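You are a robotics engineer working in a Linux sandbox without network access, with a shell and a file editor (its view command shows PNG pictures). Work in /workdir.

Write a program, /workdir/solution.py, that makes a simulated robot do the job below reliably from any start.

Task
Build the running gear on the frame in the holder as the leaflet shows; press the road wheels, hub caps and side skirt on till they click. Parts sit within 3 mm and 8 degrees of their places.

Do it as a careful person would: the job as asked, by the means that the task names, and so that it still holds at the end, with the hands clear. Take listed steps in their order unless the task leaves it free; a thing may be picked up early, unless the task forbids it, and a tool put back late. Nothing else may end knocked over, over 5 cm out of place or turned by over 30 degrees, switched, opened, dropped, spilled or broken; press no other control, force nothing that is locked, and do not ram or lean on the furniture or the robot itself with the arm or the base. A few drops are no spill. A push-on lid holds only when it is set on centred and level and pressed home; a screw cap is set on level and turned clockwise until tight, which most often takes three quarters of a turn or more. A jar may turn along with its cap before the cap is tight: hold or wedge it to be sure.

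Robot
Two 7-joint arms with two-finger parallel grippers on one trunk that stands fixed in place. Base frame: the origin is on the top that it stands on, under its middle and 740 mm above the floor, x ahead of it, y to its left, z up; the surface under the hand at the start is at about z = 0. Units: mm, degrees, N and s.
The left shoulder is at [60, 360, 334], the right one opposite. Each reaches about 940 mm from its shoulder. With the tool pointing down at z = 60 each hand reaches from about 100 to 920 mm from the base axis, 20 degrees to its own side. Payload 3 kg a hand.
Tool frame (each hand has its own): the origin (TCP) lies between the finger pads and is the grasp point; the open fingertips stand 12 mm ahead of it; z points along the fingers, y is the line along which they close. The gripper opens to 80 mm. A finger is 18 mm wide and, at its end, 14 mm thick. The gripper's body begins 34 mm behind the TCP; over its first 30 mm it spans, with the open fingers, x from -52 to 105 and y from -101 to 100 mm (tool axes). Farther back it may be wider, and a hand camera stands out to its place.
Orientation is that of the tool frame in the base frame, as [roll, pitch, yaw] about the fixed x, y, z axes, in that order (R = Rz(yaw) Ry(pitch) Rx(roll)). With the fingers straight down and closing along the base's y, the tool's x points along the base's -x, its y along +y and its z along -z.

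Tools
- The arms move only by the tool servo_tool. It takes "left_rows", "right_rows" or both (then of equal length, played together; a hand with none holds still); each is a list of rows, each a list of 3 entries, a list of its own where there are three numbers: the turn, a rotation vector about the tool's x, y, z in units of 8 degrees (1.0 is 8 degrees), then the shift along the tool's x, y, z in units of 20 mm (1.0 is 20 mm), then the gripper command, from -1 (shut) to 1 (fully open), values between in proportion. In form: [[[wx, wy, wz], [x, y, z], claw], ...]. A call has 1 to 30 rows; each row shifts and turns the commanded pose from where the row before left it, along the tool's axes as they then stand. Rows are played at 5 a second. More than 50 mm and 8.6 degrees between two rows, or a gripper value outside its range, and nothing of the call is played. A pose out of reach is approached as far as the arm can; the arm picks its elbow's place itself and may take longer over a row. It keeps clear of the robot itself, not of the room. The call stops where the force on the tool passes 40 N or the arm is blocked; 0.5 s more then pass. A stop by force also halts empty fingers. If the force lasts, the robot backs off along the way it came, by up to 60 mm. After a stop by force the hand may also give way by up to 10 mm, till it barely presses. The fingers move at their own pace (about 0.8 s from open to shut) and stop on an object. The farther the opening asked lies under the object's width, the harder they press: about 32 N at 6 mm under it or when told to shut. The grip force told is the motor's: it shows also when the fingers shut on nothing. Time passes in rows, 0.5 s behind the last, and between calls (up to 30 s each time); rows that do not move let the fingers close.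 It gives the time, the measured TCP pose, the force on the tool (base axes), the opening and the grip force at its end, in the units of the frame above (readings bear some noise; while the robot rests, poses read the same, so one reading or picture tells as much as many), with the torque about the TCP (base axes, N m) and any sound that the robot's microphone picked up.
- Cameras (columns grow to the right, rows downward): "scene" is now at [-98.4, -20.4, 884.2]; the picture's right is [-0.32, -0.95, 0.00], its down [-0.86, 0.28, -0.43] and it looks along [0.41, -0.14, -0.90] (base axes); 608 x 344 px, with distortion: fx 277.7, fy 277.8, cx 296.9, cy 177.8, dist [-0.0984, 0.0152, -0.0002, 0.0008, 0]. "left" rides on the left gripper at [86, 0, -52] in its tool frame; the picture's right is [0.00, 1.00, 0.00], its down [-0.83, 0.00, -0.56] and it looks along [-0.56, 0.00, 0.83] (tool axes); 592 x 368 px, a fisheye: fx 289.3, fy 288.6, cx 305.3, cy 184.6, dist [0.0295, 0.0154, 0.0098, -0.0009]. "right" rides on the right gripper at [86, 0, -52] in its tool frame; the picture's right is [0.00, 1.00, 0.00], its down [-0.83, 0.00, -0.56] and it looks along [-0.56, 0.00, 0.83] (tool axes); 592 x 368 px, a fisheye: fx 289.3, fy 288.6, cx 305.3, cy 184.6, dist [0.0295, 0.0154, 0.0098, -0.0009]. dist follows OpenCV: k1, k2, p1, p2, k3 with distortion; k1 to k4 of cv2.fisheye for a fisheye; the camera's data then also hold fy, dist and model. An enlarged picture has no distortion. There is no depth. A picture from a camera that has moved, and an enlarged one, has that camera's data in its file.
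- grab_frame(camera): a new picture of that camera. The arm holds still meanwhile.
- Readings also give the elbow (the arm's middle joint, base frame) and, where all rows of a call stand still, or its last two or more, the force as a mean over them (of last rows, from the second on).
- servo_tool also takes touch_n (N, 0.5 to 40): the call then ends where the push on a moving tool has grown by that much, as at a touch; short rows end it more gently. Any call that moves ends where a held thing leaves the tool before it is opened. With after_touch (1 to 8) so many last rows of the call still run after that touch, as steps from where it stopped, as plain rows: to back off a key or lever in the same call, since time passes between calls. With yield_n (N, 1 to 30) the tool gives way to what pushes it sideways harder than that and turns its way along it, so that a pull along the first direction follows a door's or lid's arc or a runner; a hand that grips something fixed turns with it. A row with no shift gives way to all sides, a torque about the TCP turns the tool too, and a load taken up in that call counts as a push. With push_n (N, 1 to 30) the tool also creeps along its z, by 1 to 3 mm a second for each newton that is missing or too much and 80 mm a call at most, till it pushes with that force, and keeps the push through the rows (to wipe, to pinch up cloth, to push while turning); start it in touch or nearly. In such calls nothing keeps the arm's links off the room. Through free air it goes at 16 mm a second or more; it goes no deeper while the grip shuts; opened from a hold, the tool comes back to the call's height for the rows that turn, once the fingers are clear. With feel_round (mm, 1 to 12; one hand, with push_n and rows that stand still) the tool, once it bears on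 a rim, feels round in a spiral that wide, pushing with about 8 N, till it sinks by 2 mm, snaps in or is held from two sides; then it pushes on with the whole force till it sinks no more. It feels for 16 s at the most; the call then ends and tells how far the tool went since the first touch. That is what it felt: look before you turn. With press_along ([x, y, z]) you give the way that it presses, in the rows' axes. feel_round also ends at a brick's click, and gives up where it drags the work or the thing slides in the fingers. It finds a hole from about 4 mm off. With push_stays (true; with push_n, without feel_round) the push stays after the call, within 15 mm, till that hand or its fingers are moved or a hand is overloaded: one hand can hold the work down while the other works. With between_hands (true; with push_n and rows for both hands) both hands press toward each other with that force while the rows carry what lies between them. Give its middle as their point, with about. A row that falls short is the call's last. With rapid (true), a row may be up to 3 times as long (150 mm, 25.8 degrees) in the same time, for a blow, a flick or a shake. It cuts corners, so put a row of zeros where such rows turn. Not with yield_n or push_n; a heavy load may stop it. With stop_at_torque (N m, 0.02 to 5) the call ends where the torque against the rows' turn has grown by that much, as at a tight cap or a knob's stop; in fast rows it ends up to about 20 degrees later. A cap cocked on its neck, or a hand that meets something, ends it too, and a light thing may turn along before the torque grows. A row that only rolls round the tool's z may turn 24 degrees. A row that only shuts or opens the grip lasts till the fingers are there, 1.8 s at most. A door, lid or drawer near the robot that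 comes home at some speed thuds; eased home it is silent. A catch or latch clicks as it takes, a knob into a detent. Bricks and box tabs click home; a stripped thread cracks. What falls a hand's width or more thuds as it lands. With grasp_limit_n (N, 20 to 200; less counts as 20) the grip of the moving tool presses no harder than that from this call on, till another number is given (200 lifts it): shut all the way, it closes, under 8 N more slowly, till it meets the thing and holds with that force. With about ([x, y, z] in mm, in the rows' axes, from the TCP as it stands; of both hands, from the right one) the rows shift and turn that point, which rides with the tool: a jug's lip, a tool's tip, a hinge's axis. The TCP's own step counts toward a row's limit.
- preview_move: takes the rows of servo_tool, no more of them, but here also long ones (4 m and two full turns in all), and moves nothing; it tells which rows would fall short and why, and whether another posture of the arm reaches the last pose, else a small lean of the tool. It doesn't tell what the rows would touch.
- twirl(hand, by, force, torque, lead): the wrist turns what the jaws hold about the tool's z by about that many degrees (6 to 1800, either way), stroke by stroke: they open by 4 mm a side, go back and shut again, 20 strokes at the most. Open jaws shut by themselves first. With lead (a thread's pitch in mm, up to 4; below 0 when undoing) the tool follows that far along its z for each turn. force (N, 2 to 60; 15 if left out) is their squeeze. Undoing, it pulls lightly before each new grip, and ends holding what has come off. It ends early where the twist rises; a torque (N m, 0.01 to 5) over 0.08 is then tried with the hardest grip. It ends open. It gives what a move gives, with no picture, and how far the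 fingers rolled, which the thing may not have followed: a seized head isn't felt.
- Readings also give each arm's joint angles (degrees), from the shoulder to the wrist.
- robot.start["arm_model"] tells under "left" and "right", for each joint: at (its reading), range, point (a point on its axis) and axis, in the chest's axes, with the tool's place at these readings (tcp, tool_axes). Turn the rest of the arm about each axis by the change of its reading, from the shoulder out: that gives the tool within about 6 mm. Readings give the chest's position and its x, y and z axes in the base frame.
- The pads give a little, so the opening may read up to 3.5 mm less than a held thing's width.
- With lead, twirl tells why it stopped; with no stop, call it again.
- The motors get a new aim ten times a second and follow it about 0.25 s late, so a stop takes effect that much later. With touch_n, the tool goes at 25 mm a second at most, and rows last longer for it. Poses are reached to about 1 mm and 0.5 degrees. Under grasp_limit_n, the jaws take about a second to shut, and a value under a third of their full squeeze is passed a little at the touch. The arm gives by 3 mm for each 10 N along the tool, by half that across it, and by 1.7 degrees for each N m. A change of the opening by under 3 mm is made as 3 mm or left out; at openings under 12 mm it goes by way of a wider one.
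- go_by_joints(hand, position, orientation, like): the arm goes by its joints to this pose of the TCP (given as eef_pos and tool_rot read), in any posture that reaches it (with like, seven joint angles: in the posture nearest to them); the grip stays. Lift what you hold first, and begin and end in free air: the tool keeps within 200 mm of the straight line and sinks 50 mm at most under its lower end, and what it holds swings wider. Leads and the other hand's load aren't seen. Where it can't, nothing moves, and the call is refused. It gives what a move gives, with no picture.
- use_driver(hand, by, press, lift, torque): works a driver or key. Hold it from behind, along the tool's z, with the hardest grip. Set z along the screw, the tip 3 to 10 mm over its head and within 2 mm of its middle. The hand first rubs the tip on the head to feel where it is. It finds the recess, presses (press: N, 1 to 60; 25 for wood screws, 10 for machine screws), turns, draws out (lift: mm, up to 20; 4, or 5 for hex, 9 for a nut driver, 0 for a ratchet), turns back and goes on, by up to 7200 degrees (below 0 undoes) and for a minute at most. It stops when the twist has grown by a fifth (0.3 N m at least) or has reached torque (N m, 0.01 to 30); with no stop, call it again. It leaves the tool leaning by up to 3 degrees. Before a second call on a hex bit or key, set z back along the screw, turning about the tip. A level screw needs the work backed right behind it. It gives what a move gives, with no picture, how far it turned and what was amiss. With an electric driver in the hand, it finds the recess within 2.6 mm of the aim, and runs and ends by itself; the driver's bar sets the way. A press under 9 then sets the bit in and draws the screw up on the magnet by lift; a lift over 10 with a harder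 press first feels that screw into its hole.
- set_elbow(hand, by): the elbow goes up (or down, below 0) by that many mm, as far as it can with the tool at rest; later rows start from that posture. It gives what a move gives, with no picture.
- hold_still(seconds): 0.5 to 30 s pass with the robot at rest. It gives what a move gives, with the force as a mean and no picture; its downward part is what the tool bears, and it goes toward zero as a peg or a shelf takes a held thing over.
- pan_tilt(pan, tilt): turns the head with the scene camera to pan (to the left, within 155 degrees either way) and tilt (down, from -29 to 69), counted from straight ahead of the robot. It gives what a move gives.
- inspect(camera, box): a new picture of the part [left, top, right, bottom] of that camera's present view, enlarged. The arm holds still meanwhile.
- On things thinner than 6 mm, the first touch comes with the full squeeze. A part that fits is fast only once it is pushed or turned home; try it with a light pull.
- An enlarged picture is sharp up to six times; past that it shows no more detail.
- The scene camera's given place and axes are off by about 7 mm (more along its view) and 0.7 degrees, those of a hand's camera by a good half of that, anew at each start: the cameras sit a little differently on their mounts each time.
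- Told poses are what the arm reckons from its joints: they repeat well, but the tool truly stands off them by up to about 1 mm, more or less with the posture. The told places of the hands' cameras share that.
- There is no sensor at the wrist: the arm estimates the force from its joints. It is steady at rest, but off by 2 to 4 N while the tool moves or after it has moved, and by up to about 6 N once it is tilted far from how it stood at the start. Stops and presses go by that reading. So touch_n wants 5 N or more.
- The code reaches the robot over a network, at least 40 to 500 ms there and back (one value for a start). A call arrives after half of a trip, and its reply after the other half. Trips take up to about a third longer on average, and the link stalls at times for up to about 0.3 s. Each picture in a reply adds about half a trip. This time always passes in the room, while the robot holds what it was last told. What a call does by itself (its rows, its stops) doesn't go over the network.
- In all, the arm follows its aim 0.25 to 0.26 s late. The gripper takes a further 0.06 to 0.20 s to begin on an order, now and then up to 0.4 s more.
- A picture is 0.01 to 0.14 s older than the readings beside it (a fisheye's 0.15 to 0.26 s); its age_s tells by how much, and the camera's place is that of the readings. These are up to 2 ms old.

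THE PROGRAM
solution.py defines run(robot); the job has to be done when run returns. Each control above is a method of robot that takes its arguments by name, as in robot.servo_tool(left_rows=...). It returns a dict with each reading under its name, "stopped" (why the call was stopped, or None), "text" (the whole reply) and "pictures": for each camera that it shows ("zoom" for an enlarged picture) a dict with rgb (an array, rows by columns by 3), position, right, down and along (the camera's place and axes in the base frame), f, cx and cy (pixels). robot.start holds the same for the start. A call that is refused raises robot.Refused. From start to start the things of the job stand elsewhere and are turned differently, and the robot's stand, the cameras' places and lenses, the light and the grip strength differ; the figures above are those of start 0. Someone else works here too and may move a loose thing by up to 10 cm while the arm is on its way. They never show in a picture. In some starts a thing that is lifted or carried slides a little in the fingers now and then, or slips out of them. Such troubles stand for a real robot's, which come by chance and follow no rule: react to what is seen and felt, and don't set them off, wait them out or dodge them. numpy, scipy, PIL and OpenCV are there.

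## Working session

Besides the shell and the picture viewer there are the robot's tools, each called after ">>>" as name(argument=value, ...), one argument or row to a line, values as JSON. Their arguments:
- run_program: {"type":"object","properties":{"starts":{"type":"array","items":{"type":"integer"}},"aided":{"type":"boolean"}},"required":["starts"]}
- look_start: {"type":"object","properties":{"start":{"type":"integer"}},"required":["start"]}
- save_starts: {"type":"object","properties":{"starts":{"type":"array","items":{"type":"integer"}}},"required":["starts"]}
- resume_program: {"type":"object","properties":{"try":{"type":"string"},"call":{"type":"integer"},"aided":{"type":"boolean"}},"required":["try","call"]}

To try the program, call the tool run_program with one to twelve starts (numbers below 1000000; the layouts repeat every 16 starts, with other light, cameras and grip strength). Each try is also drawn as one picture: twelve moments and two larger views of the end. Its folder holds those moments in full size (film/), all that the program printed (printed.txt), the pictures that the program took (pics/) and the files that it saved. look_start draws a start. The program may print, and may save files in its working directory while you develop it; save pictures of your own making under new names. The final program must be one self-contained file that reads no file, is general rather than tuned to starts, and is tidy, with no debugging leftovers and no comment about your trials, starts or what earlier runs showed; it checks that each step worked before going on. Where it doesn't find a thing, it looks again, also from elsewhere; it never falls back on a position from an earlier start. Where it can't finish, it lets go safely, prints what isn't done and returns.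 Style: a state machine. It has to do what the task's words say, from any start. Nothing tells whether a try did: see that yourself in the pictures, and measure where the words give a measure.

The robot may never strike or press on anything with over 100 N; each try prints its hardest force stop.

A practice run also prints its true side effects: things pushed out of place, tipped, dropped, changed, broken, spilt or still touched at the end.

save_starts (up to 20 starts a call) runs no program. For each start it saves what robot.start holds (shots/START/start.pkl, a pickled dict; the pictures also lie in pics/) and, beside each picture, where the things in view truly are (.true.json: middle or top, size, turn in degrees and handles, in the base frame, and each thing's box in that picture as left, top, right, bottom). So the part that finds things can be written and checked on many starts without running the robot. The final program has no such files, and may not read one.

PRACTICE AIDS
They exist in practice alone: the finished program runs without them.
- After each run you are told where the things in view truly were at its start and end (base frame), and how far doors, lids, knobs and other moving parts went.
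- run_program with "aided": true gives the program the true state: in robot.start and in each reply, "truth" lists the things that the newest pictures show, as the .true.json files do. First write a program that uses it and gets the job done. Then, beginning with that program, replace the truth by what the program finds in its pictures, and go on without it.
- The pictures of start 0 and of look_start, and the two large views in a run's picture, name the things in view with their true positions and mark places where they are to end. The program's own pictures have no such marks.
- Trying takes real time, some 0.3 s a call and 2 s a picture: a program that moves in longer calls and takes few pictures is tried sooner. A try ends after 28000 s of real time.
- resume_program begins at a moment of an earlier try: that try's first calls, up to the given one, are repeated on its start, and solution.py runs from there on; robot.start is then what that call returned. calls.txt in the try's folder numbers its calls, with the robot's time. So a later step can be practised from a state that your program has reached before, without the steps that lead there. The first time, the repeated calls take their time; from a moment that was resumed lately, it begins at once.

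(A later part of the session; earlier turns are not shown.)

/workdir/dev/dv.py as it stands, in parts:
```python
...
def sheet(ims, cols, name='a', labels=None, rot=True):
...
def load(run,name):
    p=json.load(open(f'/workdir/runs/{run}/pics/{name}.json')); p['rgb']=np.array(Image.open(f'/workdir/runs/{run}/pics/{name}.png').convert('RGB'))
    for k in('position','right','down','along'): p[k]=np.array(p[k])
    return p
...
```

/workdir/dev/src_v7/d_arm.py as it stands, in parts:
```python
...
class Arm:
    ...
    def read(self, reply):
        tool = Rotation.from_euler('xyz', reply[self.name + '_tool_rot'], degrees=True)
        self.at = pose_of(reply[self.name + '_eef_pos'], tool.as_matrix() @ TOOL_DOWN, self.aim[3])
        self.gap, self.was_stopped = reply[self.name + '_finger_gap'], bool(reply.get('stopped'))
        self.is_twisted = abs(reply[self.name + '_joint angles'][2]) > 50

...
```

>>> run_program(
  starts=[11200,11202,11204,11206,11207,11208,11210,11211,11212,11213,11214,11215],
)

```text
start 11200: the program ran to its end; ended at 737 s after 369 calls; force stops 0; side effects: none; picture: runs/056_start11200/film.png
truly, at the start (base frame, mm): smooth idler middle [336.0, 248.0, 14.0], turned -92.0 degrees; toothed sprocket middle [428.0, -461.0, 14.0], turned -76.0 degrees; moulded track middle [244.0, -63.0, 11.0], turned 88.0 degrees; big road wheel middle [213.0, 180.0, 14.0], turned -92.0 degrees; big road wheel middle [293.0, 177.0, 14.0], turned -92.0 degrees; big road wheel middle [373.0, 175.0, 14.0], turned -92.0 degrees; big road wheel middle [294.0, -419.0, 14.0], turned -76.0 degrees; big road wheel middle [372.0, -400.0, 14.0], turned -76.0 degrees; big road wheel middle [450.0, -381.0, 14.0], turned -76.0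 degrees; hub cap middle [350.0, -480.0, 11.0], turned -76.0 degrees; side skirt middle [487.0, -78.0, 6.0], turned -83.0 degrees; leaflet middle [643.0, -85.0, 133.0], turned -89.0 degrees; track side frame middle [380.0, -110.0, 25.0], turned -90.0 degrees
truly, at the end (base frame, mm): smooth idler middle [382.0, 29.0, 23.0], turned -113.0 degrees; toothed sprocket middle [381.0, -248.0, 23.0], turned -81.0 degrees; moulded track middle [375.0, -111.0, 23.0], turned -90.0 degrees; big road wheel middle [369.0, -130.0, 23.0], turned -92.0 degrees; big road wheel middle [369.0, -90.0, 23.0], turned -92.0 degrees; big road wheel middle [369.0, -170.0, 23.0], turned -135.0 degrees; big road wheel middle [369.0, -210.0, 23.0], turned -31.0 degrees; big road wheel middle [369.0, -50.0, 23.0], turned -76.0 degrees; big road wheel middle [369.0, -10.0, 23.0], turned -60.0 degrees; hub cap middle [381.0, -249.0, 37.0], turned -96.0 degrees; hub cap middle [381.0, 29.0, 37.0], turned -75.0 degrees; side skirt middle [400.0, -110.0, 38.0], turned -90.0 degrees; blue kitting tray middle [381.0, -435.0, 7.0], turned -76.0 degrees
The running gear is complete.

start 11202: the program ran to its end; ended at 502 s after 325 calls; force stops 0; side effects: none; picture: runs/056_start11202/film.png
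truly, at the start (base frame, mm): smooth idler middle [398.0, 272.0, 14.0], turned -112.0 degrees; toothed sprocket middle [515.0, -436.0, 14.0], turned -87.0 degrees; moulded track middle [132.0, -104.0, 9.0], turned -97.0 degrees; big road wheel middle [259.0, 250.0, 14.0], turned -112.0 degrees; big road wheel middle [334.0, 221.0, 14.0], turned -112.0 degrees; big road wheel middle [408.0, 191.0, 14.0], turned -112.0 degrees; big road wheel middle [391.0, -370.0, 14.0], turned -87.0 degrees; big road wheel middle [471.0, -366.0, 14.0], turned -87.0 degrees; big road wheel middle [551.0, -362.0, 14.0], turned -87.0 degrees; hub cap middle [323.0, 302.0, 11.0], turned -112.0 degrees; hub cap middle [435.0, -440.0, 11.0], turned -87.0 degrees; side skirt middle [465.0, -63.0, 6.0], turned -82.0 degrees; leaflet middle [648.0, -59.0, 133.0], turned -92.0 degrees; blue kitting tray middle [347.0, 254.0, 7.0], turned -112.0 degrees; track side frame middle [380.0, -60.0, 25.0], turned -90.0 degrees
truly, at the end (base frame, mm): smooth idler middle [381.0, 78.0, 23.0], turned -115.0 degrees; toothed sprocket middle [381.0, -199.0, 23.0], turned -79.0 degrees; moulded track middle [374.0, -61.0, 23.0], turned -90.0 degrees; big road wheel middle [369.0, -160.0, 23.0], turned -127.0 degrees; big road wheel middle [369.0, -40.0, 23.0], turned -107.0 degrees; big road wheel middle [369.0, 0.0, 23.0], turned -111.0 degrees; big road wheel middle [369.0, 40.0, 23.0], turned -71.0 degrees; big road wheel middle [369.0, -80.0, 23.0], turned -87.0 degrees; big road wheel middle [369.0, -120.0, 23.0], turned -87.0 degrees; hub cap middle [381.0, -199.0, 37.0], turned -103.0 degrees; hub cap middle [381.0, 79.0, 37.0], turned -86.0 degrees; side skirt middle [400.0, -60.0, 38.0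], turned -90.0 degrees
The running gear is complete.

start 11204: the program ran to its end; ended at 559 s after 329 calls; force stops 0; side effects: none; picture: runs/056_start11204/film.png
truly, at the start (base frame, mm): smooth idler middle [317.0, 344.0, 14.0], turned -70.0 degrees; toothed sprocket middle [482.0, -399.0, 14.0], turned -96.0 degrees; moulded track middle [199.0, -12.0, 10.0], turned 113.0 degrees; big road wheel middle [230.0, 235.0, 14.0], turned -70.0 degrees; big road wheel middle [305.0, 263.0, 14.0], turned -70.0 degrees; big road wheel middle [380.0, 291.0, 14.0], turned -70.0 degrees; big road wheel middle [370.0, -316.0, 14.0], turned -96.0 degrees; big road wheel middle [450.0, -324.0, 14.0], turned -96.0 degrees; big road wheel middle [529.0, -332.0, 14.0], turned -96.0 degrees; hub cap middle [242.0, 316.0, 11.0], turned -70.0 degrees; hub cap middle [402.0, -391.0, 11.0], turned -96.0 degrees; side skirt middle [497.0, 62.0, 6.0], turned -95.0 degrees; leaflet middle [648.0, -10.0, 133.0], turned -90.0 degrees; track side frame middle [380.0, -10.0, 25.0], turned -90.0 degrees; blue kitting tray middle [292.0, 297.0, 7.0], turned -70.0 degrees
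truly, at the end (base frame, mm): smooth idler middle [382.0, 129.0, 23.0], turned -72.0 degrees; toothed sprocket middle [382.0, -148.0, 23.0], turned -96.0 degrees; moulded track middle [375.0, -11.0, 23.0], turned -90.0 degrees; big road wheel middle [369.0, -70.0, 23.0], turned -75.0 degrees; big road wheel middle [369.0, -110.0, 23.0], turned -100.0 degrees; big road wheel middle [369.0, 10.0, 23.0], turned -74.0 degrees; big road wheel middle [369.0, 50.0, 23.0], turned -119.0 degrees; big road wheel middle [369.0, 90.0, 23.0], turned -90.0 degrees; big road wheel middle [369.0, -30.0, 23.0], turned -96.0 degrees; hub cap middle [381.0, -149.0, 37.0], turned -113.0 degrees; hub cap middle [382.0, 129.0, 37.0], turned -100.0 degrees; side skirt middle [400.0, -10.0, 38.0], turned -90.0 degrees; blue kitting tray middle [446.0, -360.0, 7.0], turned -96.0 degrees
The running gear is complete.

start 11206: the program ran to its end; ended at 611 s after 343 calls; force stops 0; side effects: none; picture: runs/056_start11206/film.png
truly, at the start (base frame, mm): smooth idler middle [454.0, 385.0, 14.0], turned -74.0 degrees; toothed sprocket middle [371.0, -367.0, 14.0], turned -91.0 degrees; moulded track middle [202.0, 4.0, 10.0], turned 90.0 degrees; big road wheel middle [359.0, 283.0, 14.0], turned -74.0 degrees; big road wheel middle [436.0, 305.0, 14.0], turned -74.0 degrees; big road wheel middle [513.0, 326.0, 14.0], turned -74.0 degrees; big road wheel middle [253.0, -293.0, 14.0], turned -91.0 degrees; big road wheel middle [333.0, -294.0, 14.0], turned -91.0 degrees; big road wheel middle [413.0, -296.0, 14.0], turned -91.0 degrees; hub cap middle [377.0, 363.0, 11.0], turned -74.0 degrees; hub cap middle [291.0, -366.0, 11.0], turned -91.0 degrees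; side skirt middle [510.0, -26.0, 6.0], turned -92.0 degrees; leaflet middle [648.0, -10.0, 133.0], turned -90.0 degrees; blue kitting tray middle [426.0, 339.0, 7.0], turned -74.0 degrees; track side frame middle [380.0, -10.0, 25.0], turned -90.0 degrees; red tape gun middle [158.0, 704.0, 29.0], turned 10.0 degrees
truly, at the end (base frame, mm): smooth idler middle [381.0, 128.0, 23.0], turned -75.0 degrees; toothed sprocket middle [381.0, -149.0, 23.0], turned -96.0 degrees; moulded track middle [374.0, -12.0, 23.0], turned -90.0 degrees; big road wheel middle [369.0, 10.0, 23.0], turned -75.0 degrees; big road wheel middle [369.0, 50.0, 23.0], turned -74.0 degrees; big road wheel middle [369.0, 90.0, 23.0], turned -59.0 degrees; big road wheel middle [369.0, -110.0, 23.0], turned -77.0 degrees; big road wheel middle [369.0, -70.0, 23.0], turned -61.0 degrees; big road wheel middle [369.0, -30.0, 23.0], turned -91.0 degrees; hub cap middle [381.0, 129.0, 37.0], turned -89.0 degrees; hub cap middle [381.0, -149.0, 37.0], turned -91.0 degrees; side skirt middle [400.0, -10.0, 38.0], turned -90.0 degrees; blue kitting tray middle [426.0, 339.0, 7.0], turned -74.0 degrees
The running gear is complete.

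start 11207: the program ran to its end; ended at 521 s after 329 calls; force stops 0; side effects: none; picture: runs/056_start11207/film.png
truly, at the start (base frame, mm): smooth idler middle [537.0, 396.0, 14.0], turned -99.0 degrees; toothed sprocket middle [336.0, -332.0, 14.0], turned -98.0 degrees; moulded track middle [238.0, -9.0, 11.0], turned 104.0 degrees; big road wheel middle [408.0, 344.0, 14.0], turned -99.0 degrees; big road wheel middle [487.0, 331.0, 14.0], turned -99.0 degrees; big road wheel middle [566.0, 319.0, 14.0], turned -99.0 degrees; big road wheel middle [226.0, -245.0, 14.0], turned -98.0 degrees; big road wheel middle [305.0, -255.0, 14.0], turned -98.0 degrees; big road wheel middle [385.0, -266.0, 14.0], turned -98.0 degrees; hub cap middle [458.0, 409.0, 11.0], turned -99.0 degrees; side skirt middle [484.0, 39.0, 6.0], turned -83.0 degrees; leaflet middle [639.0, -16.0, 133.0], turned -90.0 degrees; blue kitting tray middle [492.0, 367.0, 7.0], turned -99.0 degrees; track side frame middle [380.0, 40.0, 25.0], turned -90.0 degrees
truly, at the end (base frame, mm): smooth idler middle [381.0, 179.0, 23.0], turned -99.0 degrees; toothed sprocket middle [381.0, -99.0, 23.0], turned -96.0 degrees; moulded track middle [375.0, 40.0, 23.0], turned -90.0 degrees; big road wheel middle [369.0, 100.0, 23.0], turned -98.0 degrees; big road wheel middle [369.0, 60.0, 23.0], turned -100.0 degrees; big road wheel middle [369.0, 140.0, 23.0], turned -87.0 degrees; big road wheel middle [369.0, -60.0, 23.0], turned -98.0 degrees; big road wheel middle [369.0, -20.0, 23.0], turned -102.0 degrees; big road wheel middle [369.0, 20.0, 23.0], turned -98.0 degrees; hub cap middle [381.0, 179.0, 37.0], turned -103.0 degrees; hub cap middle [381.0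, -99.0, 37.0], turned -72.0 degrees; side skirt middle [400.0, 40.0, 38.0], turned -90.0 degrees
The running gear is complete.

start 11208: the program ran to its end; ended at 632 s after 336 calls; force stops 0; side effects: none; picture: runs/056_start11208/film.png
truly, at the start (base frame, mm): smooth idler middle [340.0, 373.0, 14.0], turned -83.0 degrees; toothed sprocket middle [324.0, -377.0, 14.0], turned -101.0 degrees; moulded track middle [233.0, 3.0, 11.0], turned -92.0 degrees; big road wheel middle [229.0, 287.0, 14.0], turned -83.0 degrees; big road wheel middle [309.0, 297.0, 14.0], turned -83.0 degrees; big road wheel middle [388.0, 307.0, 14.0], turned -83.0 degrees; big road wheel middle [221.0, -283.0, 14.0], turned -101.0 degrees; big road wheel middle [299.0, -298.0, 14.0], turned -101.0 degrees; big road wheel middle [378.0, -314.0, 14.0], turned -101.0 degrees; hub cap middle [260.0, 364.0, 11.0], turned -83.0 degrees; side skirt middle [478.0, 73.0, 6.0], turned -94.0 degrees; leaflet middle [642.0, -16.0, 133.0], turned -92.0 degrees; track side frame middle [380.0, -10.0, 25.0], turned -90.0 degrees; blue kitting tray middle [304.0, 333.0, 7.0], turned -83.0 degrees
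truly, at the end (base frame, mm): smooth idler middle [381.0, 130.0, 23.0], turned -82.0 degrees; toothed sprocket middle [381.0, -149.0, 23.0], turned -95.0 degrees; moulded track middle [374.0, -9.0, 23.0], turned -90.0 degrees; big road wheel middle [369.0, -110.0, 23.0], turned -128.0 degrees; big road wheel middle [369.0, 90.0, 23.0], turned -65.0 degrees; big road wheel middle [369.0, 10.0, 23.0], turned -83.0 degrees; big road wheel middle [369.0, -70.0, 23.0], turned -72.0 degrees; big road wheel middle [369.0, -30.0, 23.0], turned -103.0 degrees; big road wheel middle [369.0, 50.0, 23.0], turned -103.0 degrees; hub cap middle [381.0, 129.0, 37.0], turned -41.0 degrees; hub cap middle [381.0, -149.0, 37.0], turned -44.0 degrees; side skirt middle [400.0, -10.0, 38.0], turned -90.0 degrees
The running gear is complete.

start 11210: the program ran to its end; ended at 687 s after 372 calls; force stops 0; side effects: none; picture: runs/056_start11210/film.png
truly, at the start (base frame, mm): smooth idler middle [437.0, 356.0, 14.0], turned -100.0 degrees; toothed sprocket middle [315.0, -369.0, 14.0], turned -93.0 degrees; moulded track middle [120.0, 72.0, 9.0], turned 85.0 degrees; big road wheel middle [306.0, 307.0, 14.0], turned -100.0 degrees; big road wheel middle [385.0, 292.0, 14.0], turned -100.0 degrees; big road wheel middle [463.0, 277.0, 14.0], turned -100.0 degrees; big road wheel middle [199.0, -290.0, 14.0], turned -93.0 degrees; big road wheel middle [279.0, -295.0, 14.0], turned -93.0 degrees; big road wheel middle [359.0, -300.0, 14.0], turned -93.0 degrees; hub cap middle [359.0, 370.0, 11.0], turned -100.0 degrees; hub cap middle [235.0, -364.0, 11.0], turned -93.0 degrees; side skirt middle [427.0, -96.0, 6.0], turned 104.0 degrees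; leaflet middle [597.0, -30.0, 133.0], turned -92.0 degrees; blue kitting tray middle [391.0, 327.0, 7.0], turned -100.0 degrees; track side frame middle [330.0, -10.0, 25.0], turned -90.0 degrees
truly, at the end (base frame, mm): smooth idler middle [331.0, 129.0, 23.0], turned -101.0 degrees; toothed sprocket middle [331.0, -149.0, 23.0], turned -97.0 degrees; moulded track middle [325.0, -11.0, 23.0], turned -90.0 degrees; big road wheel middle [319.0, -70.0, 23.0], turned -104.0 degrees; big road wheel middle [319.0, 50.0, 23.0], turned -104.0 degrees; big road wheel middle [319.0, 90.0, 23.0], turned -86.0 degrees; big road wheel middle [319.0, -110.0, 23.0], turned -93.0 degrees; big road wheel middle [319.0, -30.0, 23.0], turned -95.0 degrees; big road wheel middle [319.0, 10.0, 23.0], turned -95.0 degrees; hub cap middle [331.0, 129.0, 37.0], turned -104.0 degrees; hub cap middle [331.0, -149.0, 37.0], turned -34.0 degrees; side skirt middle [350.0, -10.0, 38.0], turned -90.0 degrees; blue kitting tray middle [391.0, 327.0, 7.0], turned -100.0 degrees
The running gear is complete.

start 11211: the program ran to its end; ended at 579 s after 340 calls; force stops 0; side effects: none; picture: runs/056_start11211/film.png
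truly, at the start (base frame, mm): smooth idler middle [395.0, 376.0, 14.0], turned -85.0 degrees; toothed sprocket middle [443.0, -406.0, 14.0], turned -101.0 degrees; moulded track middle [191.0, 50.0, 10.0], turned -88.0 degrees; big road wheel middle [281.0, 294.0, 14.0], turned -85.0 degrees; big road wheel middle [361.0, 301.0, 14.0], turned -85.0 degrees; big road wheel middle [441.0, 307.0, 14.0], turned -85.0 degrees; big road wheel middle [340.0, -312.0, 14.0], turned -101.0 degrees; big road wheel middle [418.0, -327.0, 14.0], turned -101.0 degrees; big road wheel middle [497.0, -343.0, 14.0], turned -101.0 degrees; hub cap middle [315.0, 369.0, 11.0], turned -85.0 degrees; hub cap middle [365.0, -390.0, 11.0], turned -101.0 degrees; side skirt middle [488.0, -75.0, 6.0], turned -93.0 degrees; leaflet middle [639.0, 7.0, 133.0], turned -92.0 degrees; track side frame middle [380.0, -10.0, 25.0], turned -90.0 degrees; blue kitting tray middle [358.0, 336.0, 7.0], turned -85.0 degrees
truly, at the end (base frame, mm): smooth idler middle [381.0, 129.0, 23.0], turned -85.0 degrees; toothed sprocket middle [381.0, -148.0, 23.0], turned -94.0 degrees; moulded track middle [374.0, -9.0, 23.0], turned -90.0 degrees; big road wheel middle [369.0, -110.0, 23.0], turned -101.0 degrees; big road wheel middle [369.0, 10.0, 23.0], turned -85.0 degrees; big road wheel middle [369.0, 50.0, 23.0], turned -85.0 degrees; big road wheel middle [369.0, -70.0, 23.0], turned -103.0 degrees; big road wheel middle [369.0, 90.0, 23.0], turned -87.0 degrees; big road wheel middle [369.0, -30.0, 23.0], turned -103.0 degrees; hub cap middle [381.0, -149.0, 37.0], turned -85.0 degrees; hub cap middle [381.0, 129.0, 37.0], turned -103.0 degrees; side skirt middle [400.0, -10.0, 38.0],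 turned -90.0 degrees; blue kitting tray middle [411.0, -363.0, 7.0], turned -101.0 degrees
The running gear is complete.

start 11212: the program ran to its end; ended at 709 s after 391 calls; force stops 0; side effects: none; picture: runs/056_start11212/film.png
truly, at the start (base frame, mm): smooth idler middle [401.0, 451.0, 14.0], turned -94.0 degrees; toothed sprocket middle [395.0, -309.0, 14.0], turned -105.0 degrees; moulded track middle [266.0, 112.0, 11.0], turned -90.0 degrees; big road wheel middle [276.0, 388.0, 14.0], turned -94.0 degrees; big road wheel middle [356.0, 382.0, 14.0], turned -94.0 degrees; big road wheel middle [435.0, 377.0, 14.0], turned -94.0 degrees; big road wheel middle [297.0, -209.0, 14.0], turned -105.0 degrees; big road wheel middle [375.0, -229.0, 14.0], turned -105.0 degrees; big road wheel middle [452.0, -249.0, 14.0], turned -105.0 degrees; hub cap middle [321.0, 457.0, 11.0], turned -94.0 degrees; hub cap middle [318.0, -288.0, 11.0], turned -105.0 degrees; side skirt middle [502.0, 18.0, 6.0], turned -85.0 degrees; leaflet middle [649.0, 82.0, 133.0], turned -89.0 degrees; track side frame middle [380.0, 90.0, 25.0], turned -90.0 degrees; blue kitting tray middle [358.0, 418.0, 7.0], turned -94.0 degrees
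truly, at the end (base frame, mm): smooth idler middle [381.0, 229.0, 23.0], turned -94.0 degrees; toothed sprocket middle [382.0, -49.0, 23.0], turned -96.0 degrees; moulded track middle [375.0, 91.0, 23.0], turned -90.0 degrees; big road wheel middle [369.0, -10.0, 23.0], turned -111.0 degrees; big road wheel middle [369.0, 150.0, 23.0], turned -94.0 degrees; big road wheel middle [369.0, 110.0, 23.0], turned -94.0 degrees; big road wheel middle [369.0, 30.0, 23.0], turned -105.0 degrees; big road wheel middle [369.0, 190.0, 23.0], turned -89.0 degrees; big road wheel middle [369.0, 70.0, 23.0], turned -105.0 degrees; hub cap middle [381.0, 229.0, 37.0], turned -65.0 degrees; hub cap middle [381.0, -49.0, 37.0], turned -104.0 degrees; side skirt middle [400.0, 90.0, 38.0], turned -90.0 degrees; blue kitting tray middle [358.0, 418.0, 7.0], turned -94.0 degrees
The running gear is complete.

start 11213: the program ran to its end; ended at 587 s after 353 calls; force stops 0; side effects: none; picture: runs/056_start11213/film.png
truly, at the start (base frame, mm): smooth idler middle [538.0, 411.0, 14.0], turned -97.0 degrees; toothed sprocket middle [335.0, -321.0, 14.0], turned -91.0 degrees; moulded track middle [202.0, -10.0, 10.0], turned 112.0 degrees; big road wheel middle [411.0, 353.0, 14.0], turned -97.0 degrees; big road wheel middle [490.0, 344.0, 14.0], turned -97.0 degrees; big road wheel middle [570.0, 335.0, 14.0], turned -97.0 degrees; big road wheel middle [216.0, -247.0, 14.0], turned -91.0 degrees; big road wheel middle [296.0, -248.0, 14.0], turned -91.0 degrees; big road wheel middle [376.0, -249.0, 14.0], turned -91.0 degrees; hub cap middle [459.0, 420.0, 11.0], turned -97.0 degrees; hub cap middle [255.0, -319.0, 11.0], turned -91.0 degrees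; side skirt middle [487.0, 88.0, 6.0], turned 96.0 degrees; leaflet middle [648.0, 40.0, 133.0], turned -90.0 degrees; blue kitting tray middle [494.0, 380.0, 7.0], turned -97.0 degrees; track side frame middle [380.0, 40.0, 25.0], turned -90.0 degrees
truly, at the end (base frame, mm): smooth idler middle [380.0, 179.0, 23.0], turned -97.0 degrees; toothed sprocket middle [381.0, -99.0, 23.0], turned -96.0 degrees; moulded track middle [375.0, 40.0, 23.0], turned -90.0 degrees; big road wheel middle [369.0, 100.0, 23.0], turned -97.0 degrees; big road wheel middle [369.0, 140.0, 23.0], turned -81.0 degrees; big road wheel middle [369.0, 20.0, 23.0], turned -97.0 degrees; big road wheel middle [369.0, -60.0, 23.0], turned -91.0 degrees; big road wheel middle [369.0, -20.0, 23.0], turned -91.0 degrees; big road wheel middle [369.0, 60.0, 23.0], turned -91.0 degrees; hub cap middle [381.0, 179.0, 37.0], turned -100.0 degrees; hub cap middle [381.0, -99.0, 37.0], turned -61.0 degrees; side skirt middle [400.0, 40.0, 38.0], turned -90.0 degrees
The running gear is complete.

start 11214: the program ran to its end; ended at 600 s after 356 calls; force stops 0; side effects: none; picture: runs/056_start11214/film.png
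truly, at the start (base frame, mm): smooth idler middle [372.0, 355.0, 14.0], turned -97.0 degrees; toothed sprocket middle [325.0, -342.0, 14.0], turned -83.0 degrees; moulded track middle [202.0, 44.0, 10.0], turned -63.0 degrees; big road wheel middle [245.0, 298.0, 14.0], turned -97.0 degrees; big road wheel middle [324.0, 288.0, 14.0], turned -97.0 degrees; big road wheel middle [404.0, 279.0, 14.0], turned -97.0 degrees; big road wheel middle [198.0, -285.0, 14.0], turned -83.0 degrees; big road wheel middle [277.0, -275.0, 14.0], turned -83.0 degrees; big road wheel middle [356.0, -266.0, 14.0], turned -83.0 degrees; hub cap middle [293.0, 365.0, 11.0], turned -97.0 degrees; side skirt middle [481.0, 11.0, 6.0], turned -98.0 degrees; leaflet middle [647.0, 53.0, 133.0], turned -91.0 degrees; blue kitting tray middle [328.0, 324.0, 7.0], turned -97.0 degrees; track side frame middle [380.0, -10.0, 25.0], turned -90.0 degrees; red tape gun middle [158.0, 704.0, 29.0], turned 10.0 degrees
truly, at the end (base frame, mm): smooth idler middle [382.0, 129.0, 23.0], turned -97.0 degrees; toothed sprocket middle [382.0, -149.0, 23.0], turned -80.0 degrees; moulded track middle [375.0, -10.0, 23.0], turned -90.0 degrees; big road wheel middle [369.0, -70.0, 23.0], turned -157.0 degrees; big road wheel middle [369.0, 90.0, 23.0], turned -82.0 degrees; big road wheel middle [369.0, 50.0, 23.0], turned -97.0 degrees; big road wheel middle [369.0, -110.0, 23.0], turned -69.0 degrees; big road wheel middle [369.0, -30.0, 23.0], turned -83.0 degrees; big road wheel middle [369.0, 10.0, 23.0], turned -82.0 degrees; hub cap middle [381.0, 129.0, 37.0], turned -100.0 degrees; hub cap middle [381.0, -149.0, 37.0], turned -19.0 degrees; side skirt middle [400.0, -10.0, 38.0], turned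 -90.0 degrees
The running gear is complete.

start 11215: the program ran to its end; ended at 582 s after 343 calls; force stops 0; side effects: none; picture: runs/056_start11215/film.png
truly, at the start (base frame, mm): smooth idler middle [388.0, 439.0, 14.0], turned -88.0 degrees; toothed sprocket middle [313.0, -337.0, 14.0], turned -92.0 degrees; moulded track middle [211.0, 15.0, 10.0], turned -63.0 degrees; big road wheel middle [271.0, 362.0, 14.0], turned -88.0 degrees; big road wheel middle [351.0, 365.0, 14.0], turned -88.0 degrees; big road wheel middle [431.0, 369.0, 14.0], turned -88.0 degrees; big road wheel middle [195.0, -261.0, 14.0], turned -92.0 degrees; big road wheel middle [275.0, -264.0, 14.0], turned -92.0 degrees; big road wheel middle [355.0, -266.0, 14.0], turned -92.0 degrees; hub cap middle [308.0, 435.0, 11.0], turned -88.0 degrees; hub cap middle [233.0, -334.0, 11.0], turned -92.0 degrees; side skirt middle [503.0, 11.0, 6.0], turned -93.0 degrees; leaflet middle [645.0, 36.0, 133.0], turned -91.0 degrees; blue kitting tray middle [349.0, 401.0, 7.0], turned -88.0 degrees; track side frame middle [380.0, 40.0, 25.0], turned -90.0 degrees
truly, at the end (base frame, mm): smooth idler middle [382.0, 178.0, 23.0], turned -88.0 degrees; toothed sprocket middle [382.0, -99.0, 23.0], turned -96.0 degrees; moulded track middle [375.0, 39.0, 23.0], turned -90.0 degrees; big road wheel middle [369.0, -20.0, 23.0], turned -87.0 degrees; big road wheel middle [370.0, 140.0, 23.0], turned -60.0 degrees; big road wheel middle [369.0, 100.0, 23.0], turned -88.0 degrees; big road wheel middle [369.0, -60.0, 23.0], turned -78.0 degrees; big road wheel middle [369.0, 20.0, 23.0], turned -106.0 degrees; big road wheel middle [369.0, 60.0, 23.0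], turned -93.0 degrees; hub cap middle [382.0, 179.0, 37.0], turned -74.0 degrees; hub cap middle [381.0, -99.0, 37.0], turned -46.0 degrees; side skirt middle [400.0, 40.0, 38.0], turned -90.0 degrees; blue kitting tray middle [349.0, 401.0, 7.0], turned -88.0 degrees
The running gear is complete.
```

View /workdir/runs/056_start11200/film.png

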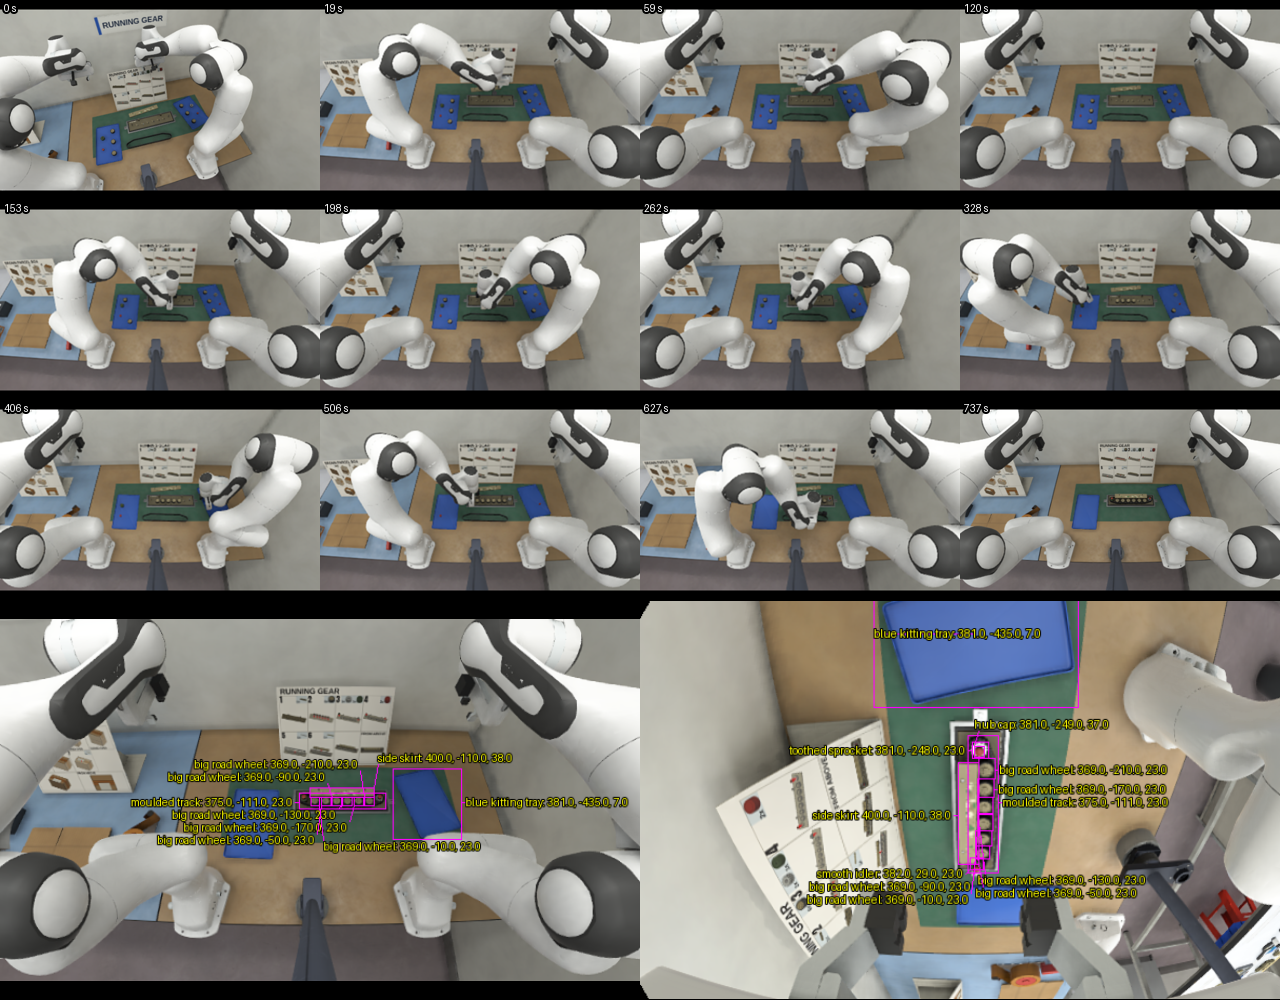

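```bash
cd /workdir; cp -r dev/src dev/src_v8; cp solution.py dev/solution_v8.py; cat /tmp/t48.out; for r in runs/056_*; do echo $r $(grep -c -i "snap" $r/calls.txt) $(grep -c -i "thud" $r/calls.txt) $(grep -c -i "left the" $r/calls.txt); done; head -5 runs/056_start11200/calls.txt; cat runs/056_start11200/printed.txt
```

```text
95
('030_start52', 0, 0.81, 0.79, 1.5, 180, 180, array([ 424.25, -365.73,    5.87]))
('030_start52', 1, 0.62, 0.53, 2.8, -42, 90, array([ 431.06, -305.25,   12.24]))
('030_start52', 2, 0.76, 0.79, 1.1, 180, 180, array([ 405.68, -332.93,    6.25]))
('030_start52', 3, 0.59, 0.53, 3.1, -43, 90, array([ 406.63, -301.55,   13.75]))
('030_start52', 4, 0.84, 0.53, 1.2, 0, 0, array([ 404.01, -313.9 ,    6.44]))
('030_start53', 0, 0.75, 0.53, 469.4, -11, 90, array([366.55, -69.02,  13.41]))
('030_start53', 1, 0.67, 0.53, 551.3, 59, 90, array([369.64,  52.48,  19.3 ]))
('030_start53', 2, 0.74, 0.53, 493.7, 0, 90, array([367.28, -30.54,  16.11]))
('030_start53', 3, 0.42, 0.43, 413.1, -72, 90, array([ 330.24, -448.26,    3.21]))
('030_start53', 4, 0.73, 0.46, 466.3, 59, 90, array([369.83, -70.  ,  19.04]))
('030_start53', 5, 0.64, 0.53, 582.3, 53, 90, array([367.52,  91.32,  19.81]))
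('030_start53', 6, 0.64, 0.79, 494.7, 180, 90, array([366.94, -29.39,  13.69]))
('030_start53', 7, 0.36, 0.44, 414.5, -76, 90, array([ 328.89, -448.61,    9.89]))
('030_start53', 8, 0.63, 0.79, 468.2, 180, 90, array([367.59, -69.69,  13.85]))
('030_start53', 9, 0.71, 0.46, 520.0, 56, 90, array([371.19,  11.27,  20.41]))
('030_start53', 10, 0.66, 0.53, 550.8, 57, 90, array([370.25,  52.38,  19.59]))
('030_start53', 11, 0.39, 0.44, 411.7, -74, 90, array([ 331.86, -448.93,    2.57]))
('034_start49', 0, 0.71, 0.79, 2.1, 180, 180, array([ 538.1 , -384.07,    5.82]))
('034_start49', 1, 0.76, 0.79, 1.9, 180, 180, array([ 539.6 , -381.8 ,    5.55]))
('034_start49', 2, 0.7, 0.79, 1.8, 180, 180, array([ 541.62, -380.68,    5.79]))
('034_start49', 3, 0.78, 0.79, 1.9, 180, 180, array([ 540.22, -382.92,    5.81]))
('034_start49', 4, 0.76, 0.79, 1.1, 180, 180, array([ 542.83, -381.88,    5.38]))
('034_start49', 5, 0.69, 0.79, 1.8, 180, 180, array([ 541.32, -383.09,    4.64]))
('034_start49', 6, 0.74, 0.79, 1.1, 180, 180, array([ 543.96, -382.02,    5.6 ]))
('034_start49', 7, 0.71, 0.79, 1.7, 180, 180, array([ 542.39, -384.74,    4.57]))
('034_start49', 8, 0.62, 0.46, 320.1, -49, 180, array([ 371.87, -113.22,   19.28]))
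('034_start49', 9, 0.66, 0.53, 505.1, 56, 180, array([371.65,  91.38,  18.08]))
('034_start49', 10, 0.69, 0.53, 430.6, 56, 180, array([371.47,  11.27,  17.82]))
('034_start49', 11, 0.74, 0.79, 1.2, 180, 180, array([ 542.55, -385.05,    5.64]))
('034_start49', 12, 0.68, 0.79, 1.7, 180, 180, array([ 544.74, -384.47,    5.13]))
('034_start49', 13, 0.71, 0.79, 1.6, 180, 180, array([ 454.92, -386.41,    5.34]))
('034_start49', 14, 0.85, 0.46, 0.6, -92, 90, array([ 462.23, -377.51,   11.22]))
('036_start47', 19, 0.76, 0.79, 2.5, -170, 176, array([ 380.6 , -148.42,    8.4 ]))
('036_start47', 20, 0.85, 0.46, 1.0, -89, 90, array([ 524.01, -304.  ,    7.7 ]))
('036_start47', 21, 0.83, 0.53, 1.1, 0, 0, array([ 529.91, -310.02,    2.24]))
('036_start52', 7, 0.75, 0.79, 1.0, 180, 180, array([ 484.59, -389.2 ,    5.63]))
('036_start52', 8, 0.61, 0.46, 5.4, -92, 90, array([ 479.43, -373.44,    8.02]))
('036_start52', 9, 0.64, 0.46, 292.3, 49, 90, array([ 366.28, -107.84,   18.77]))
('036_start52', 10, 0.7, 0.53, 481.7, 58, 90, array([367.89,  91.44,  18.95]))
('036_start52', 11, 0.86, 0.53, 1.4, -91, 90, array([ 479.37, -375.79,   12.1 ]))
('036_start52', 12, 0.86, 0.53, 0.7, 0, 0, array([ 479.66, -383.37,    6.08]))
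('036_start60', 0, 0.8, 0.46, 1.2, 52, 50, array([387.73, -46.13,  31.  ]))
('036_start60', 1, 0.74, 0.53, 0.2, 0, 0, array([ 405.16, -135.01,    2.  ]))
('036_start61', 4, 0.74, 0.79, 1.3, 157, 163, array([ 393.71, -159.64,    4.86]))
('036_start61', 5, 0.72, 0.79, 1.0, 180, 180, array([ 532.06, -389.94,    1.57]))
('036_start61', 6, 0.84, 0.46, 1.0, -91, 90, array([ 525.79, -451.17,    6.53]))
('036_start61', 7, 0.77, 0.53, 1.4, 0, 0, array([ 527.49, -450.78,    0.32]))
('055_start8016', 0, 0.86, 0.46, 0.9, -91, 90, array([ 399.16, -381.63,   11.85]))
('055_start8016', 1, 0.83, 0.53, 0.9, 0, 0, array([ 403.89, -403.24,    5.61]))
('055_start8018', 0, 0.66, 0.46, 306.6, 47, 90, array([ 367.11, -158.26,   20.13]))
('055_start8018', 1, 0.64, 0.53, 492.8, 57, 90, array([368.51,  41.48,  19.01]))
('055_start8018', 2, 0.61, 0.79, 414.5, 180, 90, array([368.44, -40.63,  14.08]))
('055_start8018', 3, 0.84, 0.46, 1.4, -88, 90, array([ 503.73, -432.56,   11.74]))
('055_start8018', 4, 0.75, 0.79, 1.2, 180, 180, array([ 452.98, -357.55,    5.68]))
('055_start8018', 5, 0.76, 0.39, 1.2, -94, 90, array([ 452.91, -352.26,   11.5 ]))
('055_start8018', 6, 0.8, 0.53, 1.3, 0, 0, array([ 456.05, -346.81,    5.72]))
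('055_start8020', 0, 0.76, 0.79, 1.3, 180, 180, array([ 469.84, -311.28,    5.38]))
('055_start8020', 1, 0.68, 0.53, 4.1, -42, 90, array([ 436.88, -298.35,   11.15]))
('055_start8020', 2, 0.77, 0.39, 1.6, -93, 90, array([ 431.23, -316.97,   11.69]))
('055_start8020', 3, 0.85, 0.53, 0.6, 0, 0, array([ 431.39, -314.8 ,    6.39]))
('055_start8024', 0, 0.69, 0.46, 30.4, -96, 90, array([ 371.13, -113.73,   18.93]))
('055_start8024', 1, 0.66, 0.46, 211.5, -57, 90, array([367.7 ,  89.84,  17.9 ]))
('055_start8024', 2, 0.68, 0.46, 32.3, -57, 90, array([ 369.35, -112.84,   17.95]))
('055_start8024', 3, 0.12, 0.41, 310.7, 81, 90, array([ 292.59, -410.08,   13.16]))
('055_start8024', 4, 0.64, 0.46, 30.7, -94, 90, array([ 370.72, -113.82,   18.97]))
('055_start8024', 5, 0.73, 0.46, 32.3, -57, 90, array([ 369.43, -112.85,   17.52]))
('055_start8024', 6, 0.67, 0.46, 211.6, -58, 90, array([367.59,  89.97,  18.26]))
('055_start8024', 7, 0.09, 0.42, 310.3, 93, 90, array([ 296.32, -411.03,   13.63]))
('055_start8024', 8, 0.7, 0.46, 31.1, -99, 90, array([ 370.43, -113.42,   18.5 ]))
('055_start8024', 9, 0.69, 0.53, 210.2, 16, 90, array([367.81,  88.53,  17.24]))
('055_start8024', 10, 0.68, 0.46, 31.0, 47, 90, array([ 371.41, -109.76,   21.28]))
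('055_start8024', 11, 0.68, 0.47, 32.7, -107, 90, array([ 371.52, -106.32,   13.71]))
('055_start8024', 12, 0.68, 0.46, 211.3, -58, 90, array([367.53,  89.59,  17.96]))
('055_start8024', 13, 0.65, 0.54, 57.7, -100, 90, array([367.75, -71.94,  16.93]))
('055_start8024', 14, 0.19, 0.45, 307.8, -83, 90, array([ 306.13, -411.31,   36.57]))
('055_start8025', 0, 0.82, 0.53, 1.3, 0, 0, array([ 380.34, -149.03,   15.44]))
('055_start8025', 1, 0.81, 0.53, 1.4, 0, 0, array([ 380.61, -149.27,   15.5 ]))
('055_start8025', 2, 0.83, 0.53, 1.7, 0, 0, array([ 380.69, -149.45,   15.81]))
('055_start8025', 3, 0.74, 0.46, 39.3, 61, 0, array([ 370.85, -110.24,   19.23]))
('055_start8025', 4, 0.64, 0.79, 239.8, 180, 0, array([369.5 ,  91.54,  14.14]))
('055_start8025', 5, 0.64, 0.79, 199.6, 180, 0, array([368.78,  51.26,  14.43]))
('055_start8025', 6, 0.32, 0.47, 298.2, 86, 0, array([ 397.43, -445.76,   11.39]))
('055_start8026', 1, 0.72, 0.79, 0.3, 180, 180, array([ 245.72, -198.95,    1.8 ]))
('055_start8026', 2, 0.71, 0.53, 2.0, 85, 90, array([ 179.75, -204.  ,    6.42]))
('055_start8026', 3, 0.81, 0.53, 0.8, 0, 0, array([ 180.05, -204.82,    1.83]))
('055_start8028', 1, 0.8, 0.53, 1.8, 0, 0, array([ 383.65, -140.84,    2.08]))
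('055_start8029', 0, 0.72, 0.39, 1.4, -96, 90, array([ 540.56, -157.15,    7.62]))
('055_start8029', 1, 0.8, 0.46, 1.9, -90, 90, array([ 548.11, -241.58,    6.49]))
('055_start8029', 2, 0.85, 0.46, 1.9, -92, 90, array([ 560.44, -229.72,    6.72]))
('055_start8029', 3, 0.75, 0.79, 3.1, -168, 176, array([ 546.91, -249.14,    1.79]))
('055_start8029', 4, 0.83, 0.46, 2.4, -90, 90, array([ 548.85, -331.91,    7.01]))
('055_start8029', 5, 0.75, 0.53, 2.2, 0, 0, array([ 556.31, -337.9 ,    0.9 ]))
('055_start8031', 3, 0.7, 0.54, 1.1, 86, 90, array([ 381.39, -284.41,   12.7 ]))
('055_start8031', 4, 0.79, 0.53, 1.5, 0, 0, array([ 451.88, -464.04,    0.38]))
('055_start8031', 5, 0.79, 0.53, 1.5, 0, 0, array([ 389.77, -489.22,    0.2 ]))
runs/056_start11200 0 0 0
runs/056_start11202 0 0 0
runs/056_start11204 0 0 0
runs/056_start11206 0 0 0
runs/056_start11207 0 0 0
runs/056_start11208 0 0 0
runs/056_start11210 0 0 0
runs/056_start11211 0 0 0
runs/056_start11212 0 0 0
runs/056_start11213 0 0 0
runs/056_start11214 0 0 0
runs/056_start11215 0 0 0
1 0.9 s servo_tool
2 4.5 s go_by_joints
3 5.8 s servo_tool
4 9.6 s go_by_joints
5 11.2 s pan_tilt
The running gear is complete.
```

```bash
cd /workdir && ls runs/056_start11200/pics | grep png | head -20; python3 - <<'E'
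import glob,json,os,numpy as np
for r in sorted(glob.glob('/workdir/runs/056_*')):
    seq=''
    for f in sorted(glob.glob(r+'/pics/*.json')):
        if 'true' in f: continue
        p=json.load(open(f)); n=os.path.basename(f)[:-5].split('_',1)[1]
        z=p['position'][2]
        seq+= 'H' if z>700 else ('z' if 'zoom' in n else n[0])
    print(r[-5:],seq)
E
```

```text
000_left.png
000_right.png
000_scene.png
008_scene.png
009_zoom.png
012_left.png
015_left.png
020_left.png
026_right.png
031_right.png
034_right.png
038_zoom.png
039_zoom.png
040_zoom.png
044_left.png
048_left.png
058_zoom.png
074_left.png
080_right.png
089_zoom.png
11200 lrHHHlllrrrHHHllzlrzrrzrrzrlzlrrzrrzrlzlrzrrzrllHHHHrrrHH
11202 lrHHHlllrrrHHHlzllzlrzrrzrrzrrzrrzrlzlrzrrzrllHHHHrrHH
11204 lrHHHlllrrrHHHlzlrzrrzrrzrrzrrzrrzrrzrrzrrzrllHHHHlllHH
11206 lrHHHlllrrrHHHlzllzllzlrzrlzllzlrzrlzllzllzlllHHHHrrrHH
11207 lrHHHlllrrrHHHllzllzllzlrzrlzllzllzllzllzllzlllHHHHrrrHH
11208 lrHHHlllrrrHHHlzlrzrrzrlzllzlrzrlzlrzrrzrlzlllHHHHrrHH
11210 lrHHHlllrrrHHHrzrlzllzllzlrzrllzllzllzllzllzlrrHHHHrllHH
11211 lrHHHlllrrrHHHlzllzlrzrrzrrzrrzrrzrlzlrzrrzrrrHHHHrrrHH
11212 lrHHHlllrrrHHHlzllzlrzrrzrlzlrzrrzrlzlllHHHzzzzllzlrrHHHHrrrHH
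11213 lrHHHlllrrrHHHrzrlzllzllzllzllzllzllzllzllzlllHHHHllrrHH
11214 lrHHHlllrrrHHHrzrlzlrzrlzlrzrllzllzllzlrzrlzlrrHHHHrrHH
11215 lrHHHlllrrrHHHrzrlzllzllzlrzrlzllzllzlllzllzlllHHHHlllHH
```

```bash
cd /workdir && ls runs/056_start11212/pics | grep png | sed -n 38,52p | tr '\n' ' '; echo; sed -n 218,275p runs/056_start11212/calls.txt | tr '\n' ';'; python3 - <<'E'
exec(open('/workdir/dev/dv.py').read())
fs=sorted(glob.glob('/workdir/runs/056_start11212/pics/*.png'))[38:50]
ims=[cv2.resize(np.array(Image.open(f).convert('RGB')),(440,280)) for f in fs]
sheet(ims,3,labels=[os.path.basename(f) for f in fs],rot=False)
E
```

```text
266_left.png 270_left.png 287_left.png 304_zoom.png 305_zoom.png 306_zoom.png 308_zoom.png 310_zoom.png 312_zoom.png 321_zoom.png 334_left.png 338_left.png 346_zoom.png 355_left.png 361_right.png 
218 426.8 s servo_tool;219 428.2 s servo_tool;220 431.4 s servo_tool;221 431.7 s inspect;222 433.5 s servo_tool;223 434.7 s servo_tool;224 435.9 s servo_tool;225 437.1 s servo_tool;226 438.2 s servo_tool;227 439.4 s servo_tool;228 443.1 s servo_tool;229 445.5 s servo_tool;230 446.5 s servo_tool;231 448.2 s servo_tool;232 449.6 s servo_tool;233 450.9 s servo_tool;234 451.2 s grab_frame;235 454.0 s preview_move;236 457.7 s servo_tool;237 457.9 s grab_frame;238 460.7 s preview_move;239 462.1 s servo_tool;240 463.5 s servo_tool;241 464.7 s servo_tool;242 466.5 s servo_tool;243 467.7 s servo_tool;244 470.6 s servo_tool;245 473.0 s servo_tool;246 475.3 s servo_tool;247 476.3 s servo_tool;248 478.0 s servo_tool;249 479.4 s servo_tool;250 480.7 s servo_tool;251 481.1 s preview_move;252 483.8 s servo_tool;253 484.1 s grab_frame;254 484.7 s preview_move;255 486.1 s servo_tool;256 487.5 s servo_tool;257 488.6 s servo_tool;258 490.4 s servo_tool;259 491.8 s servo_tool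;260 495.3 s servo_tool;261 498.6 s servo_tool;262 500.9 s servo_tool;263 501.9 s servo_tool;264 503.1 s servo_tool;265 504.5 s servo_tool;266 506.0 s servo_tool;267 509.4 s servo_tool;268 512.0 s go_by_joints;269 512.3 s inspect;270 512.8 s inspect;271 513.2 s inspect;272 518.4 s servo_tool;273 518.6 s inspect;274 522.4 s servo_tool;275 522.7 s inspect;
```

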